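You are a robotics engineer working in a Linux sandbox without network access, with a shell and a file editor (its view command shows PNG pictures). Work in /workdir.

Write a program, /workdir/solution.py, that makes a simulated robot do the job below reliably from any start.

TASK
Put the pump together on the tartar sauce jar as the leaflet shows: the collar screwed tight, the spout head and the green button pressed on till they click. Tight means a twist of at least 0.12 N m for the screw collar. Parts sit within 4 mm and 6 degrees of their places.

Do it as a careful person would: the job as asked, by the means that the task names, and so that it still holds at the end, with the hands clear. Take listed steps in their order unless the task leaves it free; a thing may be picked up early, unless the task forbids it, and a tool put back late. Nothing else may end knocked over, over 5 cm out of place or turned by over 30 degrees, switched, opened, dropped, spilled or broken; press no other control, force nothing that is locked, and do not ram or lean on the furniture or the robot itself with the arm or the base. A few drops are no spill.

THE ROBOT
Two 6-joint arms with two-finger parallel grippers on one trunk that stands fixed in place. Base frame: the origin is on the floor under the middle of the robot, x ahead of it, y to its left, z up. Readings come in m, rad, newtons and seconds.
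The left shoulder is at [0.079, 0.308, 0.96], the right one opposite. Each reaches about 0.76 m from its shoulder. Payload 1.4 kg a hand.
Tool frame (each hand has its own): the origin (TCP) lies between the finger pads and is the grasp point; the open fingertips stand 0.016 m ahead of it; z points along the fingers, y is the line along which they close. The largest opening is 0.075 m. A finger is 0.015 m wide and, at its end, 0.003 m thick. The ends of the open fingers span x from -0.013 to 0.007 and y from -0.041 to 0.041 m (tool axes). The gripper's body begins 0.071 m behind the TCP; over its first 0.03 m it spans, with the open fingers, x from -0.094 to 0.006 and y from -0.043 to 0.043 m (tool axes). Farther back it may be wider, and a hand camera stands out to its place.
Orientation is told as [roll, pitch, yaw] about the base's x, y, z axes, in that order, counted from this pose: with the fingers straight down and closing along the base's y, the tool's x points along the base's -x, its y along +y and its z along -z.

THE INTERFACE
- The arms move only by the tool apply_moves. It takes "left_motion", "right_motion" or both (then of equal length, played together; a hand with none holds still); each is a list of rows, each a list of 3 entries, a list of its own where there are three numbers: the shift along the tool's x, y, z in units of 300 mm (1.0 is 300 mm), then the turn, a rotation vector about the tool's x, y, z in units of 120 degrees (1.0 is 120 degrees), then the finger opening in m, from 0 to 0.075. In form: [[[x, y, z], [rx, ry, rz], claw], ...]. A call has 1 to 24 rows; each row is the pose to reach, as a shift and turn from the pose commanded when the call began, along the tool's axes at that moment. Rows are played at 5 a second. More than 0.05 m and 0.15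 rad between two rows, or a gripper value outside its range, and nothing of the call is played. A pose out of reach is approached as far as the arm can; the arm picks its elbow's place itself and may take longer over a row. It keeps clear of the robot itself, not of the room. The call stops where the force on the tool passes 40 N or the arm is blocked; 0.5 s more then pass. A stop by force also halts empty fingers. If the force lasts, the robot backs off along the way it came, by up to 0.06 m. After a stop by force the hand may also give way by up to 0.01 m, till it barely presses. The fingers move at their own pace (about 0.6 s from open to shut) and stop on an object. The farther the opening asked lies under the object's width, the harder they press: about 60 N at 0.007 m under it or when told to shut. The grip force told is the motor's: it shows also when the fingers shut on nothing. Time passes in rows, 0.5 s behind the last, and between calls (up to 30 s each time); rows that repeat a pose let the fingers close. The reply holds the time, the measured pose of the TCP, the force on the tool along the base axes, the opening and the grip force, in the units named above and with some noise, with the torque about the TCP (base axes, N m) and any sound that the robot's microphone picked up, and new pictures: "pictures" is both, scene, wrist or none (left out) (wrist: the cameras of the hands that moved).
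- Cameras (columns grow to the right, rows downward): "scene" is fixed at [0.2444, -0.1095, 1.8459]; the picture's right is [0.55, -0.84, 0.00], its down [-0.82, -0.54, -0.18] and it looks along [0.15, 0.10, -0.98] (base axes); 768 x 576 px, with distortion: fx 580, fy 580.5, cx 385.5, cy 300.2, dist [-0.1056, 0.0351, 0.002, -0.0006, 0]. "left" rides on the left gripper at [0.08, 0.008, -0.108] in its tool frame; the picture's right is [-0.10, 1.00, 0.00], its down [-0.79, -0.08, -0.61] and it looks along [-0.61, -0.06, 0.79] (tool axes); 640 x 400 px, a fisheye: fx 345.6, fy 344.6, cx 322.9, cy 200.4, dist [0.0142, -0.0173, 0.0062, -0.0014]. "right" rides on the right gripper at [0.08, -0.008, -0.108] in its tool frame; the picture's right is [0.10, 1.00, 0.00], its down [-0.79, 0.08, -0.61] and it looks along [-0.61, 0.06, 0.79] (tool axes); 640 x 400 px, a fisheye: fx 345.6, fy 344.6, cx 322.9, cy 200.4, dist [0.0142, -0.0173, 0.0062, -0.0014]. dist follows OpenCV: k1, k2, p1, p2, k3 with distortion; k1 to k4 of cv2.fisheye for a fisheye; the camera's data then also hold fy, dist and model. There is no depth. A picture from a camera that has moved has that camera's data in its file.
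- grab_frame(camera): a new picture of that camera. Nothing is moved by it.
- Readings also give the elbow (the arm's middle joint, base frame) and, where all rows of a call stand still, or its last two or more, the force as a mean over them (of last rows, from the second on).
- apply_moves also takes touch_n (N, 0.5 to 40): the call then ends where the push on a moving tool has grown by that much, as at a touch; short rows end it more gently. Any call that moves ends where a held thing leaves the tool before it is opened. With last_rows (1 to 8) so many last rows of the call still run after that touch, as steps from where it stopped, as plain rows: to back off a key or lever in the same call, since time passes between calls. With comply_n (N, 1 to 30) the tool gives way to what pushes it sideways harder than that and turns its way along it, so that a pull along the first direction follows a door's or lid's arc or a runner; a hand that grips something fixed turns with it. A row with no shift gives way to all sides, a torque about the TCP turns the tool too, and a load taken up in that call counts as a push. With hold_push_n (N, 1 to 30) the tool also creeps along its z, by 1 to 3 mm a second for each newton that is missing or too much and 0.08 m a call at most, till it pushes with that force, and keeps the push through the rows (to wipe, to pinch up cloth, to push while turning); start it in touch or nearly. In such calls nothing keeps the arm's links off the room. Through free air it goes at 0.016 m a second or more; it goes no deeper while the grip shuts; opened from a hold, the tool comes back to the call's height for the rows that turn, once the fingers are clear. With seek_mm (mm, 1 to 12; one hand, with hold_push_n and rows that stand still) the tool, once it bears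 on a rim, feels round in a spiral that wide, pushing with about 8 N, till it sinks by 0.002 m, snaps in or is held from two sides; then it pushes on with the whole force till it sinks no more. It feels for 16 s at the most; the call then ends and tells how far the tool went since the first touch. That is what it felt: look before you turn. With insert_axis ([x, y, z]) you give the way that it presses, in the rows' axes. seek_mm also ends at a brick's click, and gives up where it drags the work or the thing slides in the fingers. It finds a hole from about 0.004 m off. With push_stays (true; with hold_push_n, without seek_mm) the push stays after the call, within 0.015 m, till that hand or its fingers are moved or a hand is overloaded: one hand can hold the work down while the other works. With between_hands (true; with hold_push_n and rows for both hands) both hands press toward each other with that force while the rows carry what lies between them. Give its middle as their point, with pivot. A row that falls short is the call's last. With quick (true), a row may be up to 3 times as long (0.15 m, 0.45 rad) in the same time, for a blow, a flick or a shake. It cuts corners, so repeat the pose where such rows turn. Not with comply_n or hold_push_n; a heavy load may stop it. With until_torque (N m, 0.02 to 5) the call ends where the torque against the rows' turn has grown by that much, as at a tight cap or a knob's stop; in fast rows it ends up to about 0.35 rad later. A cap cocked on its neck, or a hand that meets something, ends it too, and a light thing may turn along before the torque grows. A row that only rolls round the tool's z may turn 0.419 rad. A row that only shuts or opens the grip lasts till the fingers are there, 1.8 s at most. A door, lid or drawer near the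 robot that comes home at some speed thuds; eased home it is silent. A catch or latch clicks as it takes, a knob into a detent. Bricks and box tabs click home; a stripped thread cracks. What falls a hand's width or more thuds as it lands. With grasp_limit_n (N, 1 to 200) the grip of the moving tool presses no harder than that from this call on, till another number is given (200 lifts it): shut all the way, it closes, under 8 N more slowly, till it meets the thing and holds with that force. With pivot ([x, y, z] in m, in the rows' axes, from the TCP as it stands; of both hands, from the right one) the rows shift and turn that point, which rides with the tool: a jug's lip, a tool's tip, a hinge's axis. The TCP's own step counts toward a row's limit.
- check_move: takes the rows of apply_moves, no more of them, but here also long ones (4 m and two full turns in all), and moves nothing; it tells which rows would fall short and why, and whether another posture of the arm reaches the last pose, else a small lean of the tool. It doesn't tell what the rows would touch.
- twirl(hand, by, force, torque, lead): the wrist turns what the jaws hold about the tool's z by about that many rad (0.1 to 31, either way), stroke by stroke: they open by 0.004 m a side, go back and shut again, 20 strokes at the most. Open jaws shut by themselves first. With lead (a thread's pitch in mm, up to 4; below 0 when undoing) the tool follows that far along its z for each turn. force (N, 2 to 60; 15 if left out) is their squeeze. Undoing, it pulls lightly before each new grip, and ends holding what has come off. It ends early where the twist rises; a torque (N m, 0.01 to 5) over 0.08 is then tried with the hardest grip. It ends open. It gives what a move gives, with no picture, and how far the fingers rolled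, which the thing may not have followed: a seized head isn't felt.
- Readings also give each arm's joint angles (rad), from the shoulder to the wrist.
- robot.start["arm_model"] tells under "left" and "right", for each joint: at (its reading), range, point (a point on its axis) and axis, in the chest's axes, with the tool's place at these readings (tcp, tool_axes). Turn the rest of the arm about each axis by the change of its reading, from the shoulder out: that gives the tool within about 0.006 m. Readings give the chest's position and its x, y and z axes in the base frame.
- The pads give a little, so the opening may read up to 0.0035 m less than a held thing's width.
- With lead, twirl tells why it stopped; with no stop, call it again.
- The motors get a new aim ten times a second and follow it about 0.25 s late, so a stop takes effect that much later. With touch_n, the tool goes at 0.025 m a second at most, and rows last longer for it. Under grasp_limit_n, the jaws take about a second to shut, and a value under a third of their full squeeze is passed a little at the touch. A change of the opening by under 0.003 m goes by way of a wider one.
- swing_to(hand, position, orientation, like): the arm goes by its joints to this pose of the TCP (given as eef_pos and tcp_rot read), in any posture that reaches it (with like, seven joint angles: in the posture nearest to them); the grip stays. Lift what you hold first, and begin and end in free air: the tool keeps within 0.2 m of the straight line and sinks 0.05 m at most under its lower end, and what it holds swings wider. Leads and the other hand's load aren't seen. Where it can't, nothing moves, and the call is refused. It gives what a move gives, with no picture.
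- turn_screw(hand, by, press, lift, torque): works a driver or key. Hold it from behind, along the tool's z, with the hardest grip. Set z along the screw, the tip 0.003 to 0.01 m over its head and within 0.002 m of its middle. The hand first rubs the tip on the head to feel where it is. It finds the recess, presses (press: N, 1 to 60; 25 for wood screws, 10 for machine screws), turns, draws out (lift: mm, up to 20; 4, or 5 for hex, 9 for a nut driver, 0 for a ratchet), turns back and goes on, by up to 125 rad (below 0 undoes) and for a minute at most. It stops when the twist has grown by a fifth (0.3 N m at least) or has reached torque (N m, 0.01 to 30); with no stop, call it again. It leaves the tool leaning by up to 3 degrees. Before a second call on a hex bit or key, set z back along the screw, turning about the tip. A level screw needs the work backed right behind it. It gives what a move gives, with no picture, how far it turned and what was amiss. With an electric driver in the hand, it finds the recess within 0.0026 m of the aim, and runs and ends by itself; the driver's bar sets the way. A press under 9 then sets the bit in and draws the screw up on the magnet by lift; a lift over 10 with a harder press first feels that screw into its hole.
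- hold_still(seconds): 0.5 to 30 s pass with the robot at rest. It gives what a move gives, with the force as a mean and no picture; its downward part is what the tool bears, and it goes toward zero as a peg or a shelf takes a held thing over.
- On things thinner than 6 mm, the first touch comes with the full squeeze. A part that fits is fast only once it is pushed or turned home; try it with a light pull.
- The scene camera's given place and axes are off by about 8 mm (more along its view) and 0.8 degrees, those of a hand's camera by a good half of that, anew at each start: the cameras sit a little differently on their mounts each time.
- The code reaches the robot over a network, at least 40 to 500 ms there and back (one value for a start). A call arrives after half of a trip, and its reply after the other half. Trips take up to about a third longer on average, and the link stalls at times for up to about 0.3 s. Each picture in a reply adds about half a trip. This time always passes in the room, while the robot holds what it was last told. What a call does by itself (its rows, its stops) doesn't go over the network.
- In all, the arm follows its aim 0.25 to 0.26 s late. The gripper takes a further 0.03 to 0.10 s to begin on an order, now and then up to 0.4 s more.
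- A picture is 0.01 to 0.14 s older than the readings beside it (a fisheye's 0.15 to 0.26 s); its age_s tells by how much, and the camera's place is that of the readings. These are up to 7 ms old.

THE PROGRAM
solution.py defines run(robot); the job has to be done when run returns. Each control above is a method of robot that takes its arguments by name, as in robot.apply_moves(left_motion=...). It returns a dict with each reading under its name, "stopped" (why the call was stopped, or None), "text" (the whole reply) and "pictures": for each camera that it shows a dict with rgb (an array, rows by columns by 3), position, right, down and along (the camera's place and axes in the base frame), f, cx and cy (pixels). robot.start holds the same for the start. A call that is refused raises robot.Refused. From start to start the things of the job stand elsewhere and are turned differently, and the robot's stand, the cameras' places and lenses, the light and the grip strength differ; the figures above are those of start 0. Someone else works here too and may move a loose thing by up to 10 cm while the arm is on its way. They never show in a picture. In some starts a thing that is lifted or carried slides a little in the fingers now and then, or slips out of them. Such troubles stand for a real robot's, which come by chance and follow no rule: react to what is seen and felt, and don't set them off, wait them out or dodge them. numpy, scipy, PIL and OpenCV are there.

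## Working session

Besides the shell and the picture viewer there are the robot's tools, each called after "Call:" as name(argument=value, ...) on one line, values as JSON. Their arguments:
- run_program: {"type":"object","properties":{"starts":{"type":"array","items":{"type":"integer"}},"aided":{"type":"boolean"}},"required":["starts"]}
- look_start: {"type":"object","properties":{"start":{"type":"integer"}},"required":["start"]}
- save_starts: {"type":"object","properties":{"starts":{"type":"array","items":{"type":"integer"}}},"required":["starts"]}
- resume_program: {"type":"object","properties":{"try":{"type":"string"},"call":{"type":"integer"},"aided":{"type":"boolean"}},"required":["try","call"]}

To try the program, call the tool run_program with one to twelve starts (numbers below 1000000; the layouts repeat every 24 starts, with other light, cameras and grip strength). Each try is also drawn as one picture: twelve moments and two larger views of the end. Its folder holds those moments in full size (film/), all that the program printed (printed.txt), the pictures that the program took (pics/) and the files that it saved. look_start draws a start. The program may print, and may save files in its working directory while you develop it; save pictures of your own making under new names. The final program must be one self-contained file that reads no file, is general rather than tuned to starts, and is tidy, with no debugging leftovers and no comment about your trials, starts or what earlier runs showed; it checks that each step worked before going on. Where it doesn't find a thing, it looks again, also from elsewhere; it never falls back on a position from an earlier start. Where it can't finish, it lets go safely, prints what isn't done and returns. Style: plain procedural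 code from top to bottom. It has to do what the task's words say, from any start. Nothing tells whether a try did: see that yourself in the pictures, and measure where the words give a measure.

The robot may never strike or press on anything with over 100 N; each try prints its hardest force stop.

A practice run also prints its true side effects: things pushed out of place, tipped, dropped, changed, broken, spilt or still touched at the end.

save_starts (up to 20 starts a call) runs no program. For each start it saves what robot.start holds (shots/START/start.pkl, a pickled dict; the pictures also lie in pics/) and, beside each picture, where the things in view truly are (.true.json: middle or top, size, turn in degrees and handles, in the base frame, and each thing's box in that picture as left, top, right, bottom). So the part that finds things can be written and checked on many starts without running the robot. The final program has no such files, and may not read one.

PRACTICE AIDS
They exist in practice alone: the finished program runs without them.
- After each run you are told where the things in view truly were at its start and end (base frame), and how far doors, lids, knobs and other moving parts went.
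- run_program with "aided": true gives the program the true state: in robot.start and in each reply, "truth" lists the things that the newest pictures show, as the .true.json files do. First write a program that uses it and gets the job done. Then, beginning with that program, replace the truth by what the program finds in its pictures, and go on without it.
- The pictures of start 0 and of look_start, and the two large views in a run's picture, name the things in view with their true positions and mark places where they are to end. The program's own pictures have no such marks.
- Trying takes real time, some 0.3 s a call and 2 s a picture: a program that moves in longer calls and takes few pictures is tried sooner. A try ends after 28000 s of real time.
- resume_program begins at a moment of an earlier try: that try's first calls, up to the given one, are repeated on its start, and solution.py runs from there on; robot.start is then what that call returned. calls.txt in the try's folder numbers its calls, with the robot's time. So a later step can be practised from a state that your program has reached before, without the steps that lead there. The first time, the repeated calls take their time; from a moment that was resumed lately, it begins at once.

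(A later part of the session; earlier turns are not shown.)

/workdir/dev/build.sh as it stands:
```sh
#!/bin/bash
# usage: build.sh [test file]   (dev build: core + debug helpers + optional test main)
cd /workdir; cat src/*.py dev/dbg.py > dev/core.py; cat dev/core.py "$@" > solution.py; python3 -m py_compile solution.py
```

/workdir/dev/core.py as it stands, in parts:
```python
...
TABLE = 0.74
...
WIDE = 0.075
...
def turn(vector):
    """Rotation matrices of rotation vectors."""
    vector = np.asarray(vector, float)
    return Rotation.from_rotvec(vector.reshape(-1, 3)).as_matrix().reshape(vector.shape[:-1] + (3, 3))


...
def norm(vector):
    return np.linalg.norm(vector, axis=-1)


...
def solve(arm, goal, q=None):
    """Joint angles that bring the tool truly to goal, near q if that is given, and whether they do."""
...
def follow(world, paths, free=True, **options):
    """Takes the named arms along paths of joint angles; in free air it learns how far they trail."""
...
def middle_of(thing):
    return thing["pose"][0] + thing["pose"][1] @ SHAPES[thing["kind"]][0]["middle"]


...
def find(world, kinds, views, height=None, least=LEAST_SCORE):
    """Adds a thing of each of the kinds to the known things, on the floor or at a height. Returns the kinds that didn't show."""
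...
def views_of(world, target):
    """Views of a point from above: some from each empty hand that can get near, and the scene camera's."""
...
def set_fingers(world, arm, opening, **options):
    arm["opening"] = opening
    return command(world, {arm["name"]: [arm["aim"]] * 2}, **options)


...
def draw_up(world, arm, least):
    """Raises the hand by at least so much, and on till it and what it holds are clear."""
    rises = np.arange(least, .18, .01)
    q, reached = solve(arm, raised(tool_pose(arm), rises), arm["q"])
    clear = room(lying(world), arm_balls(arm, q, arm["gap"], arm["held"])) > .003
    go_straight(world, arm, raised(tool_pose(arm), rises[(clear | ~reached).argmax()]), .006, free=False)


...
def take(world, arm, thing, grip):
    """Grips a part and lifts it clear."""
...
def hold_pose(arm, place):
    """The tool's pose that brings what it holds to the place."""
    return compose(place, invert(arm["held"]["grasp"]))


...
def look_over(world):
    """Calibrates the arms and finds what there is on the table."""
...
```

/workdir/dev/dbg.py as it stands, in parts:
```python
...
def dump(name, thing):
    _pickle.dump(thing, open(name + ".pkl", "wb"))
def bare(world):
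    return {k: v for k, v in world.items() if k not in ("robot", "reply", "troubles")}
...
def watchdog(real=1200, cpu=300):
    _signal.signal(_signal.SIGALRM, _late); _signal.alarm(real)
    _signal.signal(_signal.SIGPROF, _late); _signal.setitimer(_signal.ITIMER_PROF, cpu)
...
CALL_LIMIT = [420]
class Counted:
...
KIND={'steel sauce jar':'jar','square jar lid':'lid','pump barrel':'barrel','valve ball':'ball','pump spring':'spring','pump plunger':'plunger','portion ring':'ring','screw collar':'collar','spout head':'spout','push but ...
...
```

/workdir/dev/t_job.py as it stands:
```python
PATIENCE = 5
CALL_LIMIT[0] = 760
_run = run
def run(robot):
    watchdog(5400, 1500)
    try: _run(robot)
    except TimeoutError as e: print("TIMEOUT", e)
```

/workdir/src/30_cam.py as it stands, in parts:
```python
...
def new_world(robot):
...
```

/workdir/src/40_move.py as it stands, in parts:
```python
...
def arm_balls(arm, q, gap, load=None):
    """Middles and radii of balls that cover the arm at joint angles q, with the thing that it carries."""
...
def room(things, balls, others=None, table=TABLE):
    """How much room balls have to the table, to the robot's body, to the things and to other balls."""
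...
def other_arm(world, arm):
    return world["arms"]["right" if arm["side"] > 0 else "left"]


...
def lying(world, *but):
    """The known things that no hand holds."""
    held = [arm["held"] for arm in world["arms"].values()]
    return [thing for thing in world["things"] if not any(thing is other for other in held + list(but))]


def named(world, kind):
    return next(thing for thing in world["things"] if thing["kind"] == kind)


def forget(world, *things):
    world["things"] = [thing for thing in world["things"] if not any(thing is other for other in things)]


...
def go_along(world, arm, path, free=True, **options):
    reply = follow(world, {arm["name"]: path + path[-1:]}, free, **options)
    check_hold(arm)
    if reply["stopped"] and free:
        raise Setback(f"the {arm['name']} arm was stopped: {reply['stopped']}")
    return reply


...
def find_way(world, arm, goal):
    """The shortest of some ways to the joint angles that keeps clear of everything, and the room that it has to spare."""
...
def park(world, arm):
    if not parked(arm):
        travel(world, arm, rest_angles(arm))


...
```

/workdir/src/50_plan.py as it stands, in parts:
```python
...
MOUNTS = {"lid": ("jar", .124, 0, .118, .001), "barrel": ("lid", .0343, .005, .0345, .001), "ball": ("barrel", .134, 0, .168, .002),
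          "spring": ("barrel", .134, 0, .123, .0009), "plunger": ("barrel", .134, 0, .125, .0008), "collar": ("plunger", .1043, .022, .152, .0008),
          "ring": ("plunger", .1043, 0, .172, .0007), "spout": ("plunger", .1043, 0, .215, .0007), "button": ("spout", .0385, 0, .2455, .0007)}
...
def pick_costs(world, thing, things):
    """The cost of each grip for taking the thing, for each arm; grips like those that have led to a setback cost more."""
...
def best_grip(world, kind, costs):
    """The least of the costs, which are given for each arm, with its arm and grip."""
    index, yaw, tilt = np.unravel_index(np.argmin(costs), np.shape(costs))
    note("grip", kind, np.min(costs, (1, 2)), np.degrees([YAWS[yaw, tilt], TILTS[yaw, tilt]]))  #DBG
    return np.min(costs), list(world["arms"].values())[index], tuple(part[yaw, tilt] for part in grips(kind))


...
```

View /workdir/tmp_a.png

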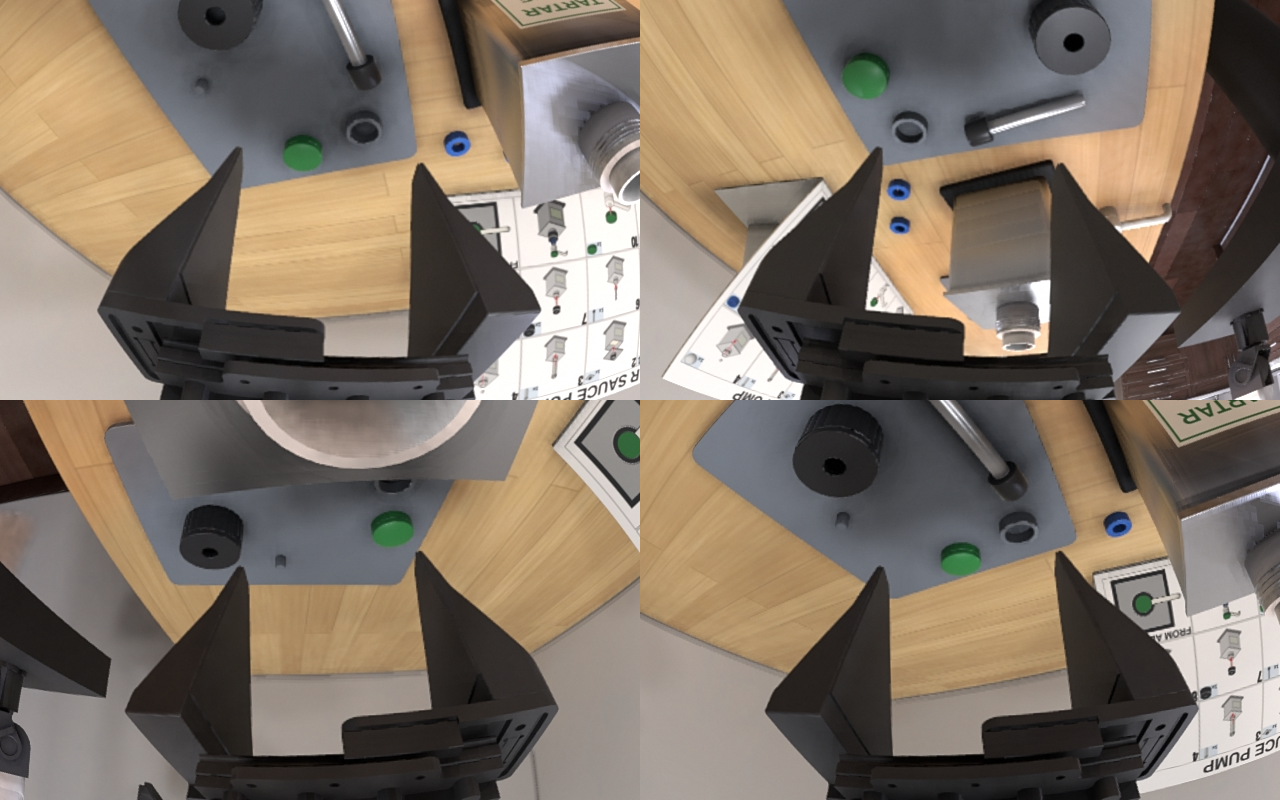

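```bash
cd /workdir; grep -l "slipped" runs/*/notes.txt | while read f; do echo "== $f"; grep -n -B4 -A1 "SETBACK.*slipped" $f | sed 's/  */ /g; s/\[ /[/g; s/ \]/]/g' | cut -c1-200; done | head -120; ls runs | wc -l; ls runs | tail -62 | tr '\n' ' '
```

```text
== runs/022_start59/notes.txt
533- settled 2 [-0.15 -0.27 1.03 -21.02 1.45 6.67]
534-reached spout [0.14 0.07 -0.03 21.02 -1.45 -6.67] F [0.5 -1.1 1.1]
535-gripped spout 0.029 [-0.64 0.08 -1.3 20.13 3.9 -5.7] F [-2.8 -1.2 2.4]
536-STOPPED stopped in row 8 (right hand): the held thing left the tool; the commanded pose is now the measured one
537:SETBACK the spout slipped out of the fingers
538-travel left 0 spare 0.01 ends [35. 35.] rows 23
--
576-travel right 4 spare 0.002 ends [35. 22.97] rows 24
577-SETBACK the other hand's camera has no view of the work
578-travel right 1 spare 0.0064 ends [35. 35.] rows 51
579-STOPPED stopped in row 11 (right hand): the held thing left the tool; the commanded pose is now the measured one
580:SETBACK the spout slipped out of the fingers
581-travel right 0 spare 0.0086 ends [-14.3 35.] rows 13
== runs/030_start61/notes.txt
150- settled 3 [-0.59 -0.58 0.16 -6.35 15.53 -6.21]
151-reached barrel [0.44 0.51 0.83 6.35 -15.53 6.21] F [0. -1.4 1.3]
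152-gripped barrel 0.0296 [0.86 1.13 0.63 5.98 -17.55 5.16] F [-1.2 -0.7 2.4]
153-STOPPED stopped in row 5 (left hand): the held thing left the tool; the commanded pose is now the measured one
154:SETBACK the barrel slipped out of the fingers 
155-watch left -1.4 0.9 0.26 -1.8511
== runs/030_start63/notes.txt
467-CHECKPOINT ring_taken call 320 t 807.0 cpu 136.0474
468-travel right 4 spare 0.002 ends [35. 23.11] rows 21
469-HEARD 811.5 ['heard: thud']
470-STOPPED stopped in row 18 (right hand): the held thing left the tool; the commanded pose is now the measured one
471:SETBACK the ring slipped out of the fingers 
472-watch right -0.2 0.9 0.3 -1.5301
== runs/030_start68/notes.txt
259-gripped plunger 0.011 [-1.43 -0.34 -0.26 -4.36 -1.91 -0.97] F [-1.5 0.4 1.7]
260-CHECKPOINT plunger_taken call 161 t 390.6 cpu 112.5277
261-travel right 4 spare 0.0015 ends [33.82 21.88] rows 14
262-STOPPED stopped in row 8 (right hand): the held thing left the tool; the commanded pose is now the measured one
263:SETBACK the plunger slipped out of the fingers 
264-watch right -0.4 0.9 0.26 -1.8592
== runs/030_start71/notes.txt
467-gripped spout 0.0285 [-0.31 0.52 0.79 -6.57 -8. 9.68] F [-0.6 0.1 1.7]
468-CHECKPOINT spout_taken call 334 t 799.5 cpu 132.8091
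469-travel right 4 spare 0.002 ends [35. 22.73] rows 19
470-STOPPED stopped in row 10 (right hand): the held thing left the tool; the commanded pose is now the measured one
471:SETBACK the spout slipped out of the fingers 
472-travel left 0 spare 0.01 ends [35. 35.] rows 20
83
012_start33 012_start34 012_start35 012_start36 012_start37 013_start14 013_start15 013_start16 013_start17 013_start18 013_start19 013_start20 013_start21 013_start22 013_start23 014_start22 015_start1 015_start2 016_start10 016_start13 016_start26 016_start4 016_start5 017_start5 018_start5 019_start10 019_start38 019_start4 019_start5 020_start4 021_start38 022_start48 022_start49 022_start50 022_start51 022_start52 022_start53 022_start54 022_start55 022_start56 022_start57 022_start58 022_start59 023_start53 024_start53 025_start53 026_start53 027_start51 028_start0 029_start51 030_start60 030_start61 030_start62 030_start63 030_start64 030_start65 030_start66 030_start67 030_start68 030_start69 030_start70 030_start71 
```

```bash
cd /workdir; for s in 71 63 61; do echo "=== $s"; awk '/SETBACK.*slipped/{f=1} f' runs/030_start$s/notes.txt | grep -v nudge | grep -v "^travel\|^watch\|^  look" | sed 's/  */ /g; s/\[ /[/g; s/ \]/]/g; s/np.float64//g' | cut -c1-250 | head -14; done; echo; awk '/SETBACK.*slipped/{f=1} f' runs/022_start59/notes.txt | grep -v nudge | grep -v "^travel\|^watch\|^  look" | sed 's/  */ /g; s/\[ /[/g; s/ \]/]/g; s/np.float64//g' | cut -c1-250 | head -24
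```

```text
=== 71
SETBACK the spout slipped out of the fingers 
REGAIN right [-0.2 6.8 -38.93 49.3 1.02 -3.62]
find spout [(np.float32(0.28), (0.49), 0), (np.float32(0.2), (0.12), 1)] [464.17 -394.35 747.89]
grip spout [inf 3.12] [180. 30.]
FETCH spout 3.1182 right shift inf
sight spout right score 0.4725 107 moved [-0.02 0.62 0.04 -1.19 1.09 -11.28] view [0.1 -0.05 -0.53 0.57 -1.39 0.6] [('spout board', 0.43, 92), ('jar', 0.43, 152)]
 truth [('spout', [0.504, -0.36, 0.766], [0.744, 0.789], 3, -146.0)]
 settled 1 [-0.66 0.31 0.03 -9.75 7.2 7.48]
reached spout [0.57 -0.35 0.9 9.75 -7.2 -7.48] F [-0.5 -0.2 1.4]
gripped spout 0.0282 [0.62 1.47 0.71 12.25 -4.52 -8.6] F [-1.1 -0.2 2.6]
CHECKPOINT spout_taken call 354 t 849.9 cpu 139.5676
measure spout 0.39/192 [-1.24 -0.67 1.19 -26.76 1.77 -8.22] jar 0.06/1 [-0.16 -0.13 0. 0.03 -0.04 -0.01] lid 0.44/63 [-0.21 0.41 0.01 0.2 -0.01 1.36] ring 0.44/43 [0.05 0.12 0.15 8.73 -6.59 0.03] ring 0.43/71 [0.42 -0.11 -0.52 -1.3 4.71 -0.01] barrel
 truth [('jar', [0.449, -0.049, 0.802], [0.74, 0.865], 0, -91.0), ('lid', [0.45, -0.048, 0.875], [0.858, 0.893], 0, -2.0), ('plunger', [0.451, -0.047, 0.918], [0.865, 0.97], 0, -52.0), ('ring', [0.451, -0.048, 0.931], [0.925, 0.936], 0, -30.0), ('rin
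line up spout 0 [3.9 4.54 -14.89 38.62 -14.46 10.19] height 20.4257
=== 63
SETBACK the ring slipped out of the fingers 
REGAIN right [0.92 25.6 -48.98 49.29 0.3 -0.13]
find ring [(np.float32(0.39), (0.54), 0)] [499.93 -131.93 748.07]
grip ring [2.52 1.55] [45. 23.]
FETCH ring 1.5483 right shift inf
sight ring right score 0.4874 41 moved [-0.4 1.2 -0.01 -0.19 0.09 0.] view [-0.92 -0.7 0.67 -2.78 3.15 2.34] [('spout board', 0.41, 92), ('jar', 0.42, 28), ('button', 0.39, 23)]
 truth [('ring', [0.403, 0.018, 0.92], [0.914, 0.925], 0, -101.0), ('ring', [0.495, -0.136, 0.753], [0.748, 0.759], 0, 167.0)]
 settled 1 [-0.19 -0.09 0.14 -0.45 1.3 3.55]
reached ring [0.52 -0.46 0.37 0.91 -5.67 -4.43] F [-1.1 1. 4.1]
gripped ring 0.0238 [0.98 -2.16 -0.05 -6.41 -7.29 -10.74] F [-2.1 -0.2 3.5]
CHECKPOINT ring_taken call 346 t 882.8 cpu 143.9851
measure ring 0.48/55 [0.55 0.54 -0.32 -34.34 7.08 0.21] jar 0.00/1 [-0.02 -0.03 -0. 0.01 -0.01 -0.02] lid 0.35/57 [-0.04 -0.05 -0.04 0.34 -0.06 -2.72] ring 0.50/71 [-0.05 -0.12 0.22 2.68 -0.67 -0.] barrel 0.00/0 [0. 0. 0. 0. 0. 0.] plunger 0.38/56 [0
 truth [('jar', [0.403, 0.017, 0.802], [0.74, 0.865], 0, -161.0), ('lid', [0.403, 0.017, 0.875], [0.858, 0.893], 0, -163.0), ('plunger', [0.402, 0.018, 0.918], [0.865, 0.97], 0, 3.0), ('ring', [0.403, 0.018, 0.92], [0.914, 0.925], 0, -101.0), ('ring'
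line up ring 0 [0.6 -3.47 -17.11 36.22 -17.87 -0.11] height 22.6506
=== 61
SETBACK the barrel slipped out of the fingers 
REGAIN left [-0.53 -14.46 -16.78 9.61 0.21 1.58]
find barrel [(np.float32(0.96), (0.28), 1)] [339.34 161.63 741.11]
grip barrel [0.57 1.14] [345. 30.]
FETCH barrel 0.5717 left shift inf
sight barrel left score 0.3765 95 moved [-1.28 0.84 -0.01 -0.05 -0. 0.] view [0.42 1.22 -1.02 -0.04 -0.3 0.04] [('pump board', 0.41, 167), ('jar', 0.46, 68), ('lid', 0.45, 137), ('button', 0.43, 24), ('spring', 0.49, 39), ('collar', 0.32, 20)]
 truth [('barrel', [0.341, 0.165, 0.807], [0.74, 0.874], 0, -14.0)]
 settled 1 [1.31 -0.97 0.97 -0.24 -1.12 9.44]
reached barrel [-1.31 1.02 0.04 0.24 1.12 -9.44] F [0.5 0. 1.9]
gripped barrel 0.0302 [-0.9 0.96 -0.06 -0.94 -1.23 -9.44] F [-1.2 -1. 1.7]
CHECKPOINT barrel_taken call 136 t 321.8 cpu 97.7526
measure barrel 0.29/203 [-0.44 -1.4 -0.76 -7.1 5.35 -0.14] jar 0.32/11 [0. -0.43 0. 0.07 -0.02 0.44] lid 0.38/137 [-0.2 0.18 -0.11 -0.27 0.03 -0.69] left 0.00/0 [0.25 0.17 0.33 1.03 -0.21 0.57] right 0.00/0 [-2.44 0.2 -0.73 -10.43 -7.85 2.44]
 truth [('jar', [0.418, 0.036, 0.802], [0.74, 0.865], 0, 34.0), ('lid', [0.416, 0.036, 0.875], [0.858, 0.893], 0, -147.0), ('barrel', [0.414, 0.035, 0.981], [0.914, 1.048], 1, -103.0), ('plunger', [0.575, -0.16, 0.801], [0.748, 0.853], 0, -90.0)]
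line up barrel 0 [1.87 -1.11 -23.68 -2.13 -12.05 0.04] height 29.264

SETBACK the spout slipped out of the fingers
find spout [(np.float32(0.39), (0.37), 1)] [466.56 -323.84 740.74]
grip spout [inf inf] [0. -60.]
grip spout [inf 1.18] [0. 8.]
FETCH spout inf left shift 7.6559
sight spout right score 0.4968 92 moved [-0.31 0.23 0.01 -1.29 -0.08 -6.23] view [0.05 -0.04 -0.43 0.53 0.43 0.02] []
 truth [('spout', [0.429, -0.32, 0.758], [0.736, 0.781], 3, -7.0)]
 settled 1 [-0.31 0.31 -0.55 2.35 9.39 3.07]
reached spout [0.22 -0.28 1.52 -2.35 -9.39 -3.07] F [1.2 -0.3 1.]
gripped spout 0.0286 [0.12 -0.52 1.32 -2.37 -9.37 -5.25] F [0.2 0.6 2.8]
sight spout right score 0.3805 99 moved [0.51 0.58 1.01 -33.3 12.84 3.02] view [0.11 -0.1 0.17 0.01 -0.18 -0.36] [('spout board', 0.42, 70), ('button', 0.48, 40)]
 truth [('spout', [0.443, -0.482, 0.796], [0.774, 0.818], 2, 45.0)]
 settled 0 [-0.6 -1.2 -0.71 5.31 7.15 -2.22]
set down spout [3.56 0.95 2.14 -7.25 -18.79 6.03] [0.1 0.9 3.3]
grip spout [inf 6.74] [30. -45.]
grip spout [inf 0.9] [0. 8.]
FETCH spout 6.7411 right shift 6.7856
sight spout right score 0.4617 124 moved [0.59 0.63 0.01 0.69 -1.04 -0.34] view [-0.09 -0.1 -0.24 -0.49 0.64 -0.] []
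 truth [('spout', [0.45, -0.483, 0.758], [0.736, 0.781], 3, 45.0)]
 settled 1 [0.83 -0.14 0.03 -7.5 1.94 -2.73]
reached spout [-0.86 0.08 1.02 7.5 -1.94 2.73] F [-1.8 -0.5 3.6]
gripped spout 0.0286 [-0.85 0.42 0.62 10.55 0.7 4.26] F [1. -0.5 2.1]
CHECKPOINT spout_taken call 425 t 1057.4 cpu 172.5864
SETBACK the other hand's camera has no view of the work
```

```bash
cd /workdir; grep -n "CHECKPOINT\|SETBACK" runs/030_start60/notes.txt | cut -c1-120; ls -la runs/030_start60/pics | wc -l; cat dev/mock.py
```

```text
18:CHECKPOINT looking_the_table_over call 12 t 33.3 cpu 54.9271
19:CHECKPOINT finding_all_parts call 12 t 33.3 cpu 54.9311
78:CHECKPOINT drawing_the_jar_near call 60 t 146.9 cpu 73.5646
89:CHECKPOINT lid_taken call 67 t 167.8 cpu 75.3258
123:CHECKPOINT setting_the_lid_in call 85 t 202.4 cpu 81.0125
135:CHECKPOINT barrel_taken call 94 t 222.1 cpu 82.2311
182:CHECKPOINT setting_the_barrel_in call 124 t 272.3 cpu 87.6617
193:CHECKPOINT ball_taken call 132 t 293.7 cpu 89.4145
220:CHECKPOINT setting_the_ball_in call 148 t 322.5 cpu 94.0183
231:CHECKPOINT spring_taken call 155 t 338.1 cpu 95.2222
264:CHECKPOINT setting_the_spring_in call 175 t 384.6 cpu 100.4825
275:CHECKPOINT plunger_taken call 182 t 401.6 cpu 101.9326
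303:CHECKPOINT setting_the_plunger_in call 198 t 433.6 cpu 106.5065
314:CHECKPOINT collar_taken call 205 t 449.9 cpu 107.5799
368:CHECKPOINT setting_the_collar_in call 237 t 496.1 cpu 115.5667
406:CHECKPOINT screwing_the_collar_tight call 305 t 668.9 cpu 120.4687
417:CHECKPOINT ring_taken call 313 t 686.8 cpu 122.7211
446:CHECKPOINT setting_the_ring_in call 330 t 723.4 cpu 129.2737
458:CHECKPOINT ring_taken call 339 t 747.7 cpu 131.4258
492:CHECKPOINT setting_the_ring_in call 357 t 782.7 cpu 138.8003
505:CHECKPOINT spout_taken call 367 t 804.7 cpu 140.1594
554:CHECKPOINT setting_the_spout_in call 400 t 865.5 cpu 148.9064
565:CHECKPOINT button_taken call 410 t 899.3 cpu 157.0009
604:CHECKPOINT setting_the_button_in call 432 t 953.3 cpu 170.6518
235
import sys,time,os,traceback
os.environ["OMP_NUM_THREADS"]=os.environ["OPENBLAS_NUM_THREADS"]="1"
from data import *
import core
exec(open('/workdir/dev/t_job.py').read(),core.__dict__)
GAP={'lid':.0426,'barrel':.0297,'collar':.0514,'plunger':.0107,'ring':.0249,'spring':.0211,'ball':.0123,'spout':.029,'button':.036,'jar':.002}
class Mock:
    Refused=KeyError
    def __init__(s,w):
        s.w=w;s.q={n:a['q'].copy() for n,a in w['arms'].items()};s.aim={n:a['aim'].copy() for n,a in w['arms'].items()};s.gap={n:WIDE for n in s.q};s.t=0;s.n=0;s.pics=0;s.rng=np.random.default_rng(0);s.twist=0;s.shut={}
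    def reply(s,stopped=None,text=''):
        r=dict(t=s.t,stopped=stopped,text=text,pictures={})
        for n,a in s.w['arms'].items():
            p,R=chain(a,s.q[n])[0]
            r.update({n+'_eef_pos':p,n+'_tcp_rot':Rotation.from_matrix(R@FINGERS_DOWN).as_euler('xyz'),n+'_joint angles':np.insert(s.q[n],2,0),n+'_gripper_width':s.gap[n],n+'_force':np.zeros(3),n+'_ft_torque':np.array([0,0,.5*(s.twist>5)]),n+'_gripper_force':0})
        return r
    def apply_moves(s,**k):
        s.n+=1;stopped=None;text=''
        for n,a in s.w['arms'].items():
            rows=k.get(n+'_motion')
            if not rows: continue
            assert len(rows)<=24
            base=chain(a,s.aim[n])[0];last=base
            for sh,tu,op in rows:
                P=compose(base,(np.array(sh)*.3,turn(np.array(tu)*np.radians(120))));e=pose_error(P,last);last=P
                assert norm(e[:3])<=.05 and norm(e[3:])<=.15 and 0<=op<=WIDE,(e,op)
                s.aim[n]=angles_for(a,P,s.aim[n])[0]
                s.q[n]=np.clip(s.q[n],s.aim[n]-FRICTION_LAG[1],s.aim[n]-FRICTION_LAG[0])
                if k.get('until_torque'):
                    s.twist+=.1
                    if s.twist>5: stopped='torque';s.aim[n]=s.q[n].copy();break
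            if op==0:
                p=compose(true_pose(a,s.q[n]),(PINCH,np.eye(3)))[0]
                if not s.shut.get(n):
                    T=[t for t in s.w['things'] if t['kind'] in GAP]
                    t=a['held'] or (min(T,key=lambda t:distance([t],p)+ (0.004 if t.get('seated') and t['kind']!='collar' else 0)) if T else None)
                    s.gap[n]=GAP[t['kind']] if t and (a['held'] or distance([t],p)<.005) else 0
            else: s.gap[n]=op
            s.shut[n]=op==0
            if a['held'] and a['held']['kind'] in('spout','button') and s.hard: text='heard: click'
        if 'grasp_limit_n' in k: s.hard=k['grasp_limit_n']>50
        s.t+=.2*len(rows if rows else k.get('left_motion'))+.9
        return s.reply(stopped,text)
    hard=False
    def swing_to(s,hand,like,**k):
        s.aim[hand]=np.array(like)[JOINTS];s.q[hand]=s.aim[hand].copy();s.n+=1;s.t+=2
        return s.reply()
def run_layout(L,verbose):
    w,views,T=true_world(L);things,_,behind=pickle.load(open('/workdir/dev/found/%d.pkl'%L,'rb'))
    for t in things: t.pop('print',None)
    w['elbow room']=0.;w['flaws']=[];w['troubles']=(core.Setback,);w['front']=find_front(w['marks']);w['shots']=[];w['things']=things;w['behind']=behind;log=[]
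    core.note=(lambda *a:print(*[round(float(x),4) if isinstance(x,(float,np.floating)) else x for x in a])) if verbose else lambda *a:log.append(a)
    for n,a in w['arms'].items():
        x,y,z,yaw,tilt,lean,_=LOOKOUTS[-1 if a['side']>0 else 0]
        a['q']=a['aim']=solve(a,(np.array([x,y*a['side'],z]),tool_axes(yaw*a['side'],tilt)))[0];a['held']=None;a['astray']=False;a['opening']=WIDE;a['lag']=FRICTION_LAG.copy()
    m=w['robot']=Mock(w);take_readings(w,m.reply())
    REAL['read_label'](w,views)
    jar=named(w,'jar');tj=[t for t in T if t['kind']=='jar'][0];k=int(round(wrap(yaw_of(tj['pose'][1])-yaw_of(jar['pose'][1]))/np.pi*2))%4
    def look(world,*arms):
        m.pics+=len(arms);m.t+=1.1
        return [dict(name=a['name'],pose=compose(tool_pose(a),a['camera']),ties=50) for a in arms]
    def fit(things,*a,**k):
        for t in things: t.update(score=.3,seen=100)
    def read_label(world,views):
        jar=named(world,'jar')
        for side,seen in enumerate(jar.setdefault('print',[[],[],[],[]])):
            nrm=-(jar['pose'][1]@turn(UP*side*np.pi/2))[:,1]
            for v in views:
                line=v['pose'][0]-spot(jar['pose'],.06)-nrm*.053
                if unit(line)@nrm*345/norm(line)>400: seen.append(.04 if side==k else .01)
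    def locate(world,kind):
        t=[t for t in world['things'] if t['kind']==kind and not t.get('seated')][0];t['lost']=False;return t
    core.look,core.fit,core.read_label,core.locate=look,fit,read_label,locate
    t0=time.process_time();ok='OK'
    try:
        core.persist(w,core.bring_jar)
        for i,kind in enumerate(core.PARTS):
            core.persist(w,core.mount,kind,core.PARTS[:i+1].count(kind))
            if kind=='collar': core.persist(w,core.tighten)
        core.stand_back(w)
    except core.Setback as e: ok='FAIL %s'%e
    except Exception: ok='CRASH';traceback.print_exc()
    print('L',L,ok,'sim %.0f calls %d pics %d cpu %.0f'%(m.t,m.n,m.pics,time.process_time()-t0))
    print('    goal',[(np.round(a[1][:2],2).tolist(),round(float(a[5]),2),round(float(a[6]),2)) for a in log if a[0]=='jar goal'][:1],'drags',[(a[1],round(float(a[3].min()),1)) for a in log if a[0]=='DRAG'],'clear',[(a[1],round(float(a[2]),1)) for a in log if a[0]=='CLEAR'])
    print('    ',*['%s:%s%.1f%s'%(a[1],a[3][0],a[2],'>%.1f'%a[5] if np.isfinite(a[5]) else '') for a in log if a[0]=='FETCH'])
    bad=[round(float(a[4])*1e3) for a in log if a[0]=='travel' and a[4]<-.002]
    if bad: print('     spare',bad)
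    sys.stdout.flush()
REAL=dict(read_label=core.read_label)
if __name__=='__main__':
    v='-v' in sys.argv
    for L in [int(a) for a in sys.argv[1:] if a!='-v']: run_layout(L,v)
```

```bash
cd /workdir; cat > dev/t_drop.py <<'E'
CALL_LIMIT[0] = 420
def run(robot):
    watchdog(3000, 700)
    robot = Counted(robot); world = new_world(robot)
    rng = np.random.default_rng(int(_os.getcwd().split("start")[-1]))
    keep = ("rgb", "pose", "name", "f", "fy", "cx", "cy", "dist", "model", "arms", "q", "play", "gap", "truth", "ties", "t", "given", "aim")
    cases = []
    try:
        look_over(world)
        kinds = ["spout", "plunger", "barrel", "spring", "collar", "button", "ring", "ball", "lid"]
        for kind in kinds:
            try:
                ts = [t for t in world["things"] if t["kind"] == kind]
                if not ts: continue
                thing = ts[0]
                cost, arm, grip = best_grip(world, kind, pick_costs(world, thing, lying(world, thing)))
                if not cost < 12: continue
                take(world, arm, thing, grip)
                jar = named(world, "jar")
                for _ in range(30):
                    f = rng.uniform(.2, 1)
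                    p = thing["pose"][0] * (1 - f) + f * np.array([.45, 0, TABLE + MOUNTS[kind][3] + .06])
                    if norm((p - jar["pose"][0])[:2]) < .12: p[:2] = thing["pose"][0][:2] + rng.normal(size=2) * .04
                    goal = hold_pose(arm, (p, turn(rng.normal(size=3) * [.12, .12, .3]) @ thing["pose"][1]))
                    q, ok = solve(arm, goal)
                    if ok and norm((p - jar["pose"][0])[:2]) > .11 and room(lying(world), arm_balls(arm, q, WIDE, thing)) > .01: break
                else: q = arm["q"]
                park(world, other_arm(world, arm))
                path = find_way(world, arm, q)[0]
                cut = max(len(path) - 3, 1)
                follow(world, {arm["name"]: path[:cut]})
                arm["held"], arm["opening"] = None, WIDE
                at = thing["pose"][0].copy()
                go_along(world, arm, path[cut:] + path[-1:] * 3)
                forget(world, thing)
                robot.hold_still(seconds=2)
                views = views_of(world, np.r_[at[:2], TABLE + .03])
                truth = robot.hold_still(seconds=.5).get("truth")
                seen = {}
                for v in views:
                    for t in v.get("truth") or []: seen[t["name"], t["centre"][0] if t["name"] == "portion ring" else 0] = t
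                for t in truth or []: seen[t["name"], t["centre"][0] if t["name"] == "portion ring" else 0] = t
                mine = [t for t in seen.values() if KIND.get(t["name"]) == kind]
                cases.append(dict(kind=kind, at=at, views=[{k: v[k] for k in keep if k in v} for v in views], things=[dict(t) for t in world["things"]], truth=mine, all=list(seen.values())))
                missing = find(world, [kind], views)
                print(kind, "from", np.round(at, 3), [(t["centre"], t["foot_top_z"], t["tilt"], t["yaw"]) for t in mine], "MISSING" if missing else np.round(middle_of(world["things"][-1]), 3))
            except world["troubles"] as e:
                print(kind, "trouble", e)
                for arm in world["arms"].values(): arm["held"] = None
                recover_simple(world)
    except TimeoutError as e: print("TIMEOUT", e)
    finally:
        dump("cases", dict(bare(world), shots=None, log=None, cases=cases))
def recover_simple(world):
    for arm in world["arms"].values():
        with suppress(Exception):
            set_fingers(world, arm, WIDE); draw_up(world, arm, .04); park(world, arm)
E
dev/build.sh dev/t_drop.py
```

```text
(no output)
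```

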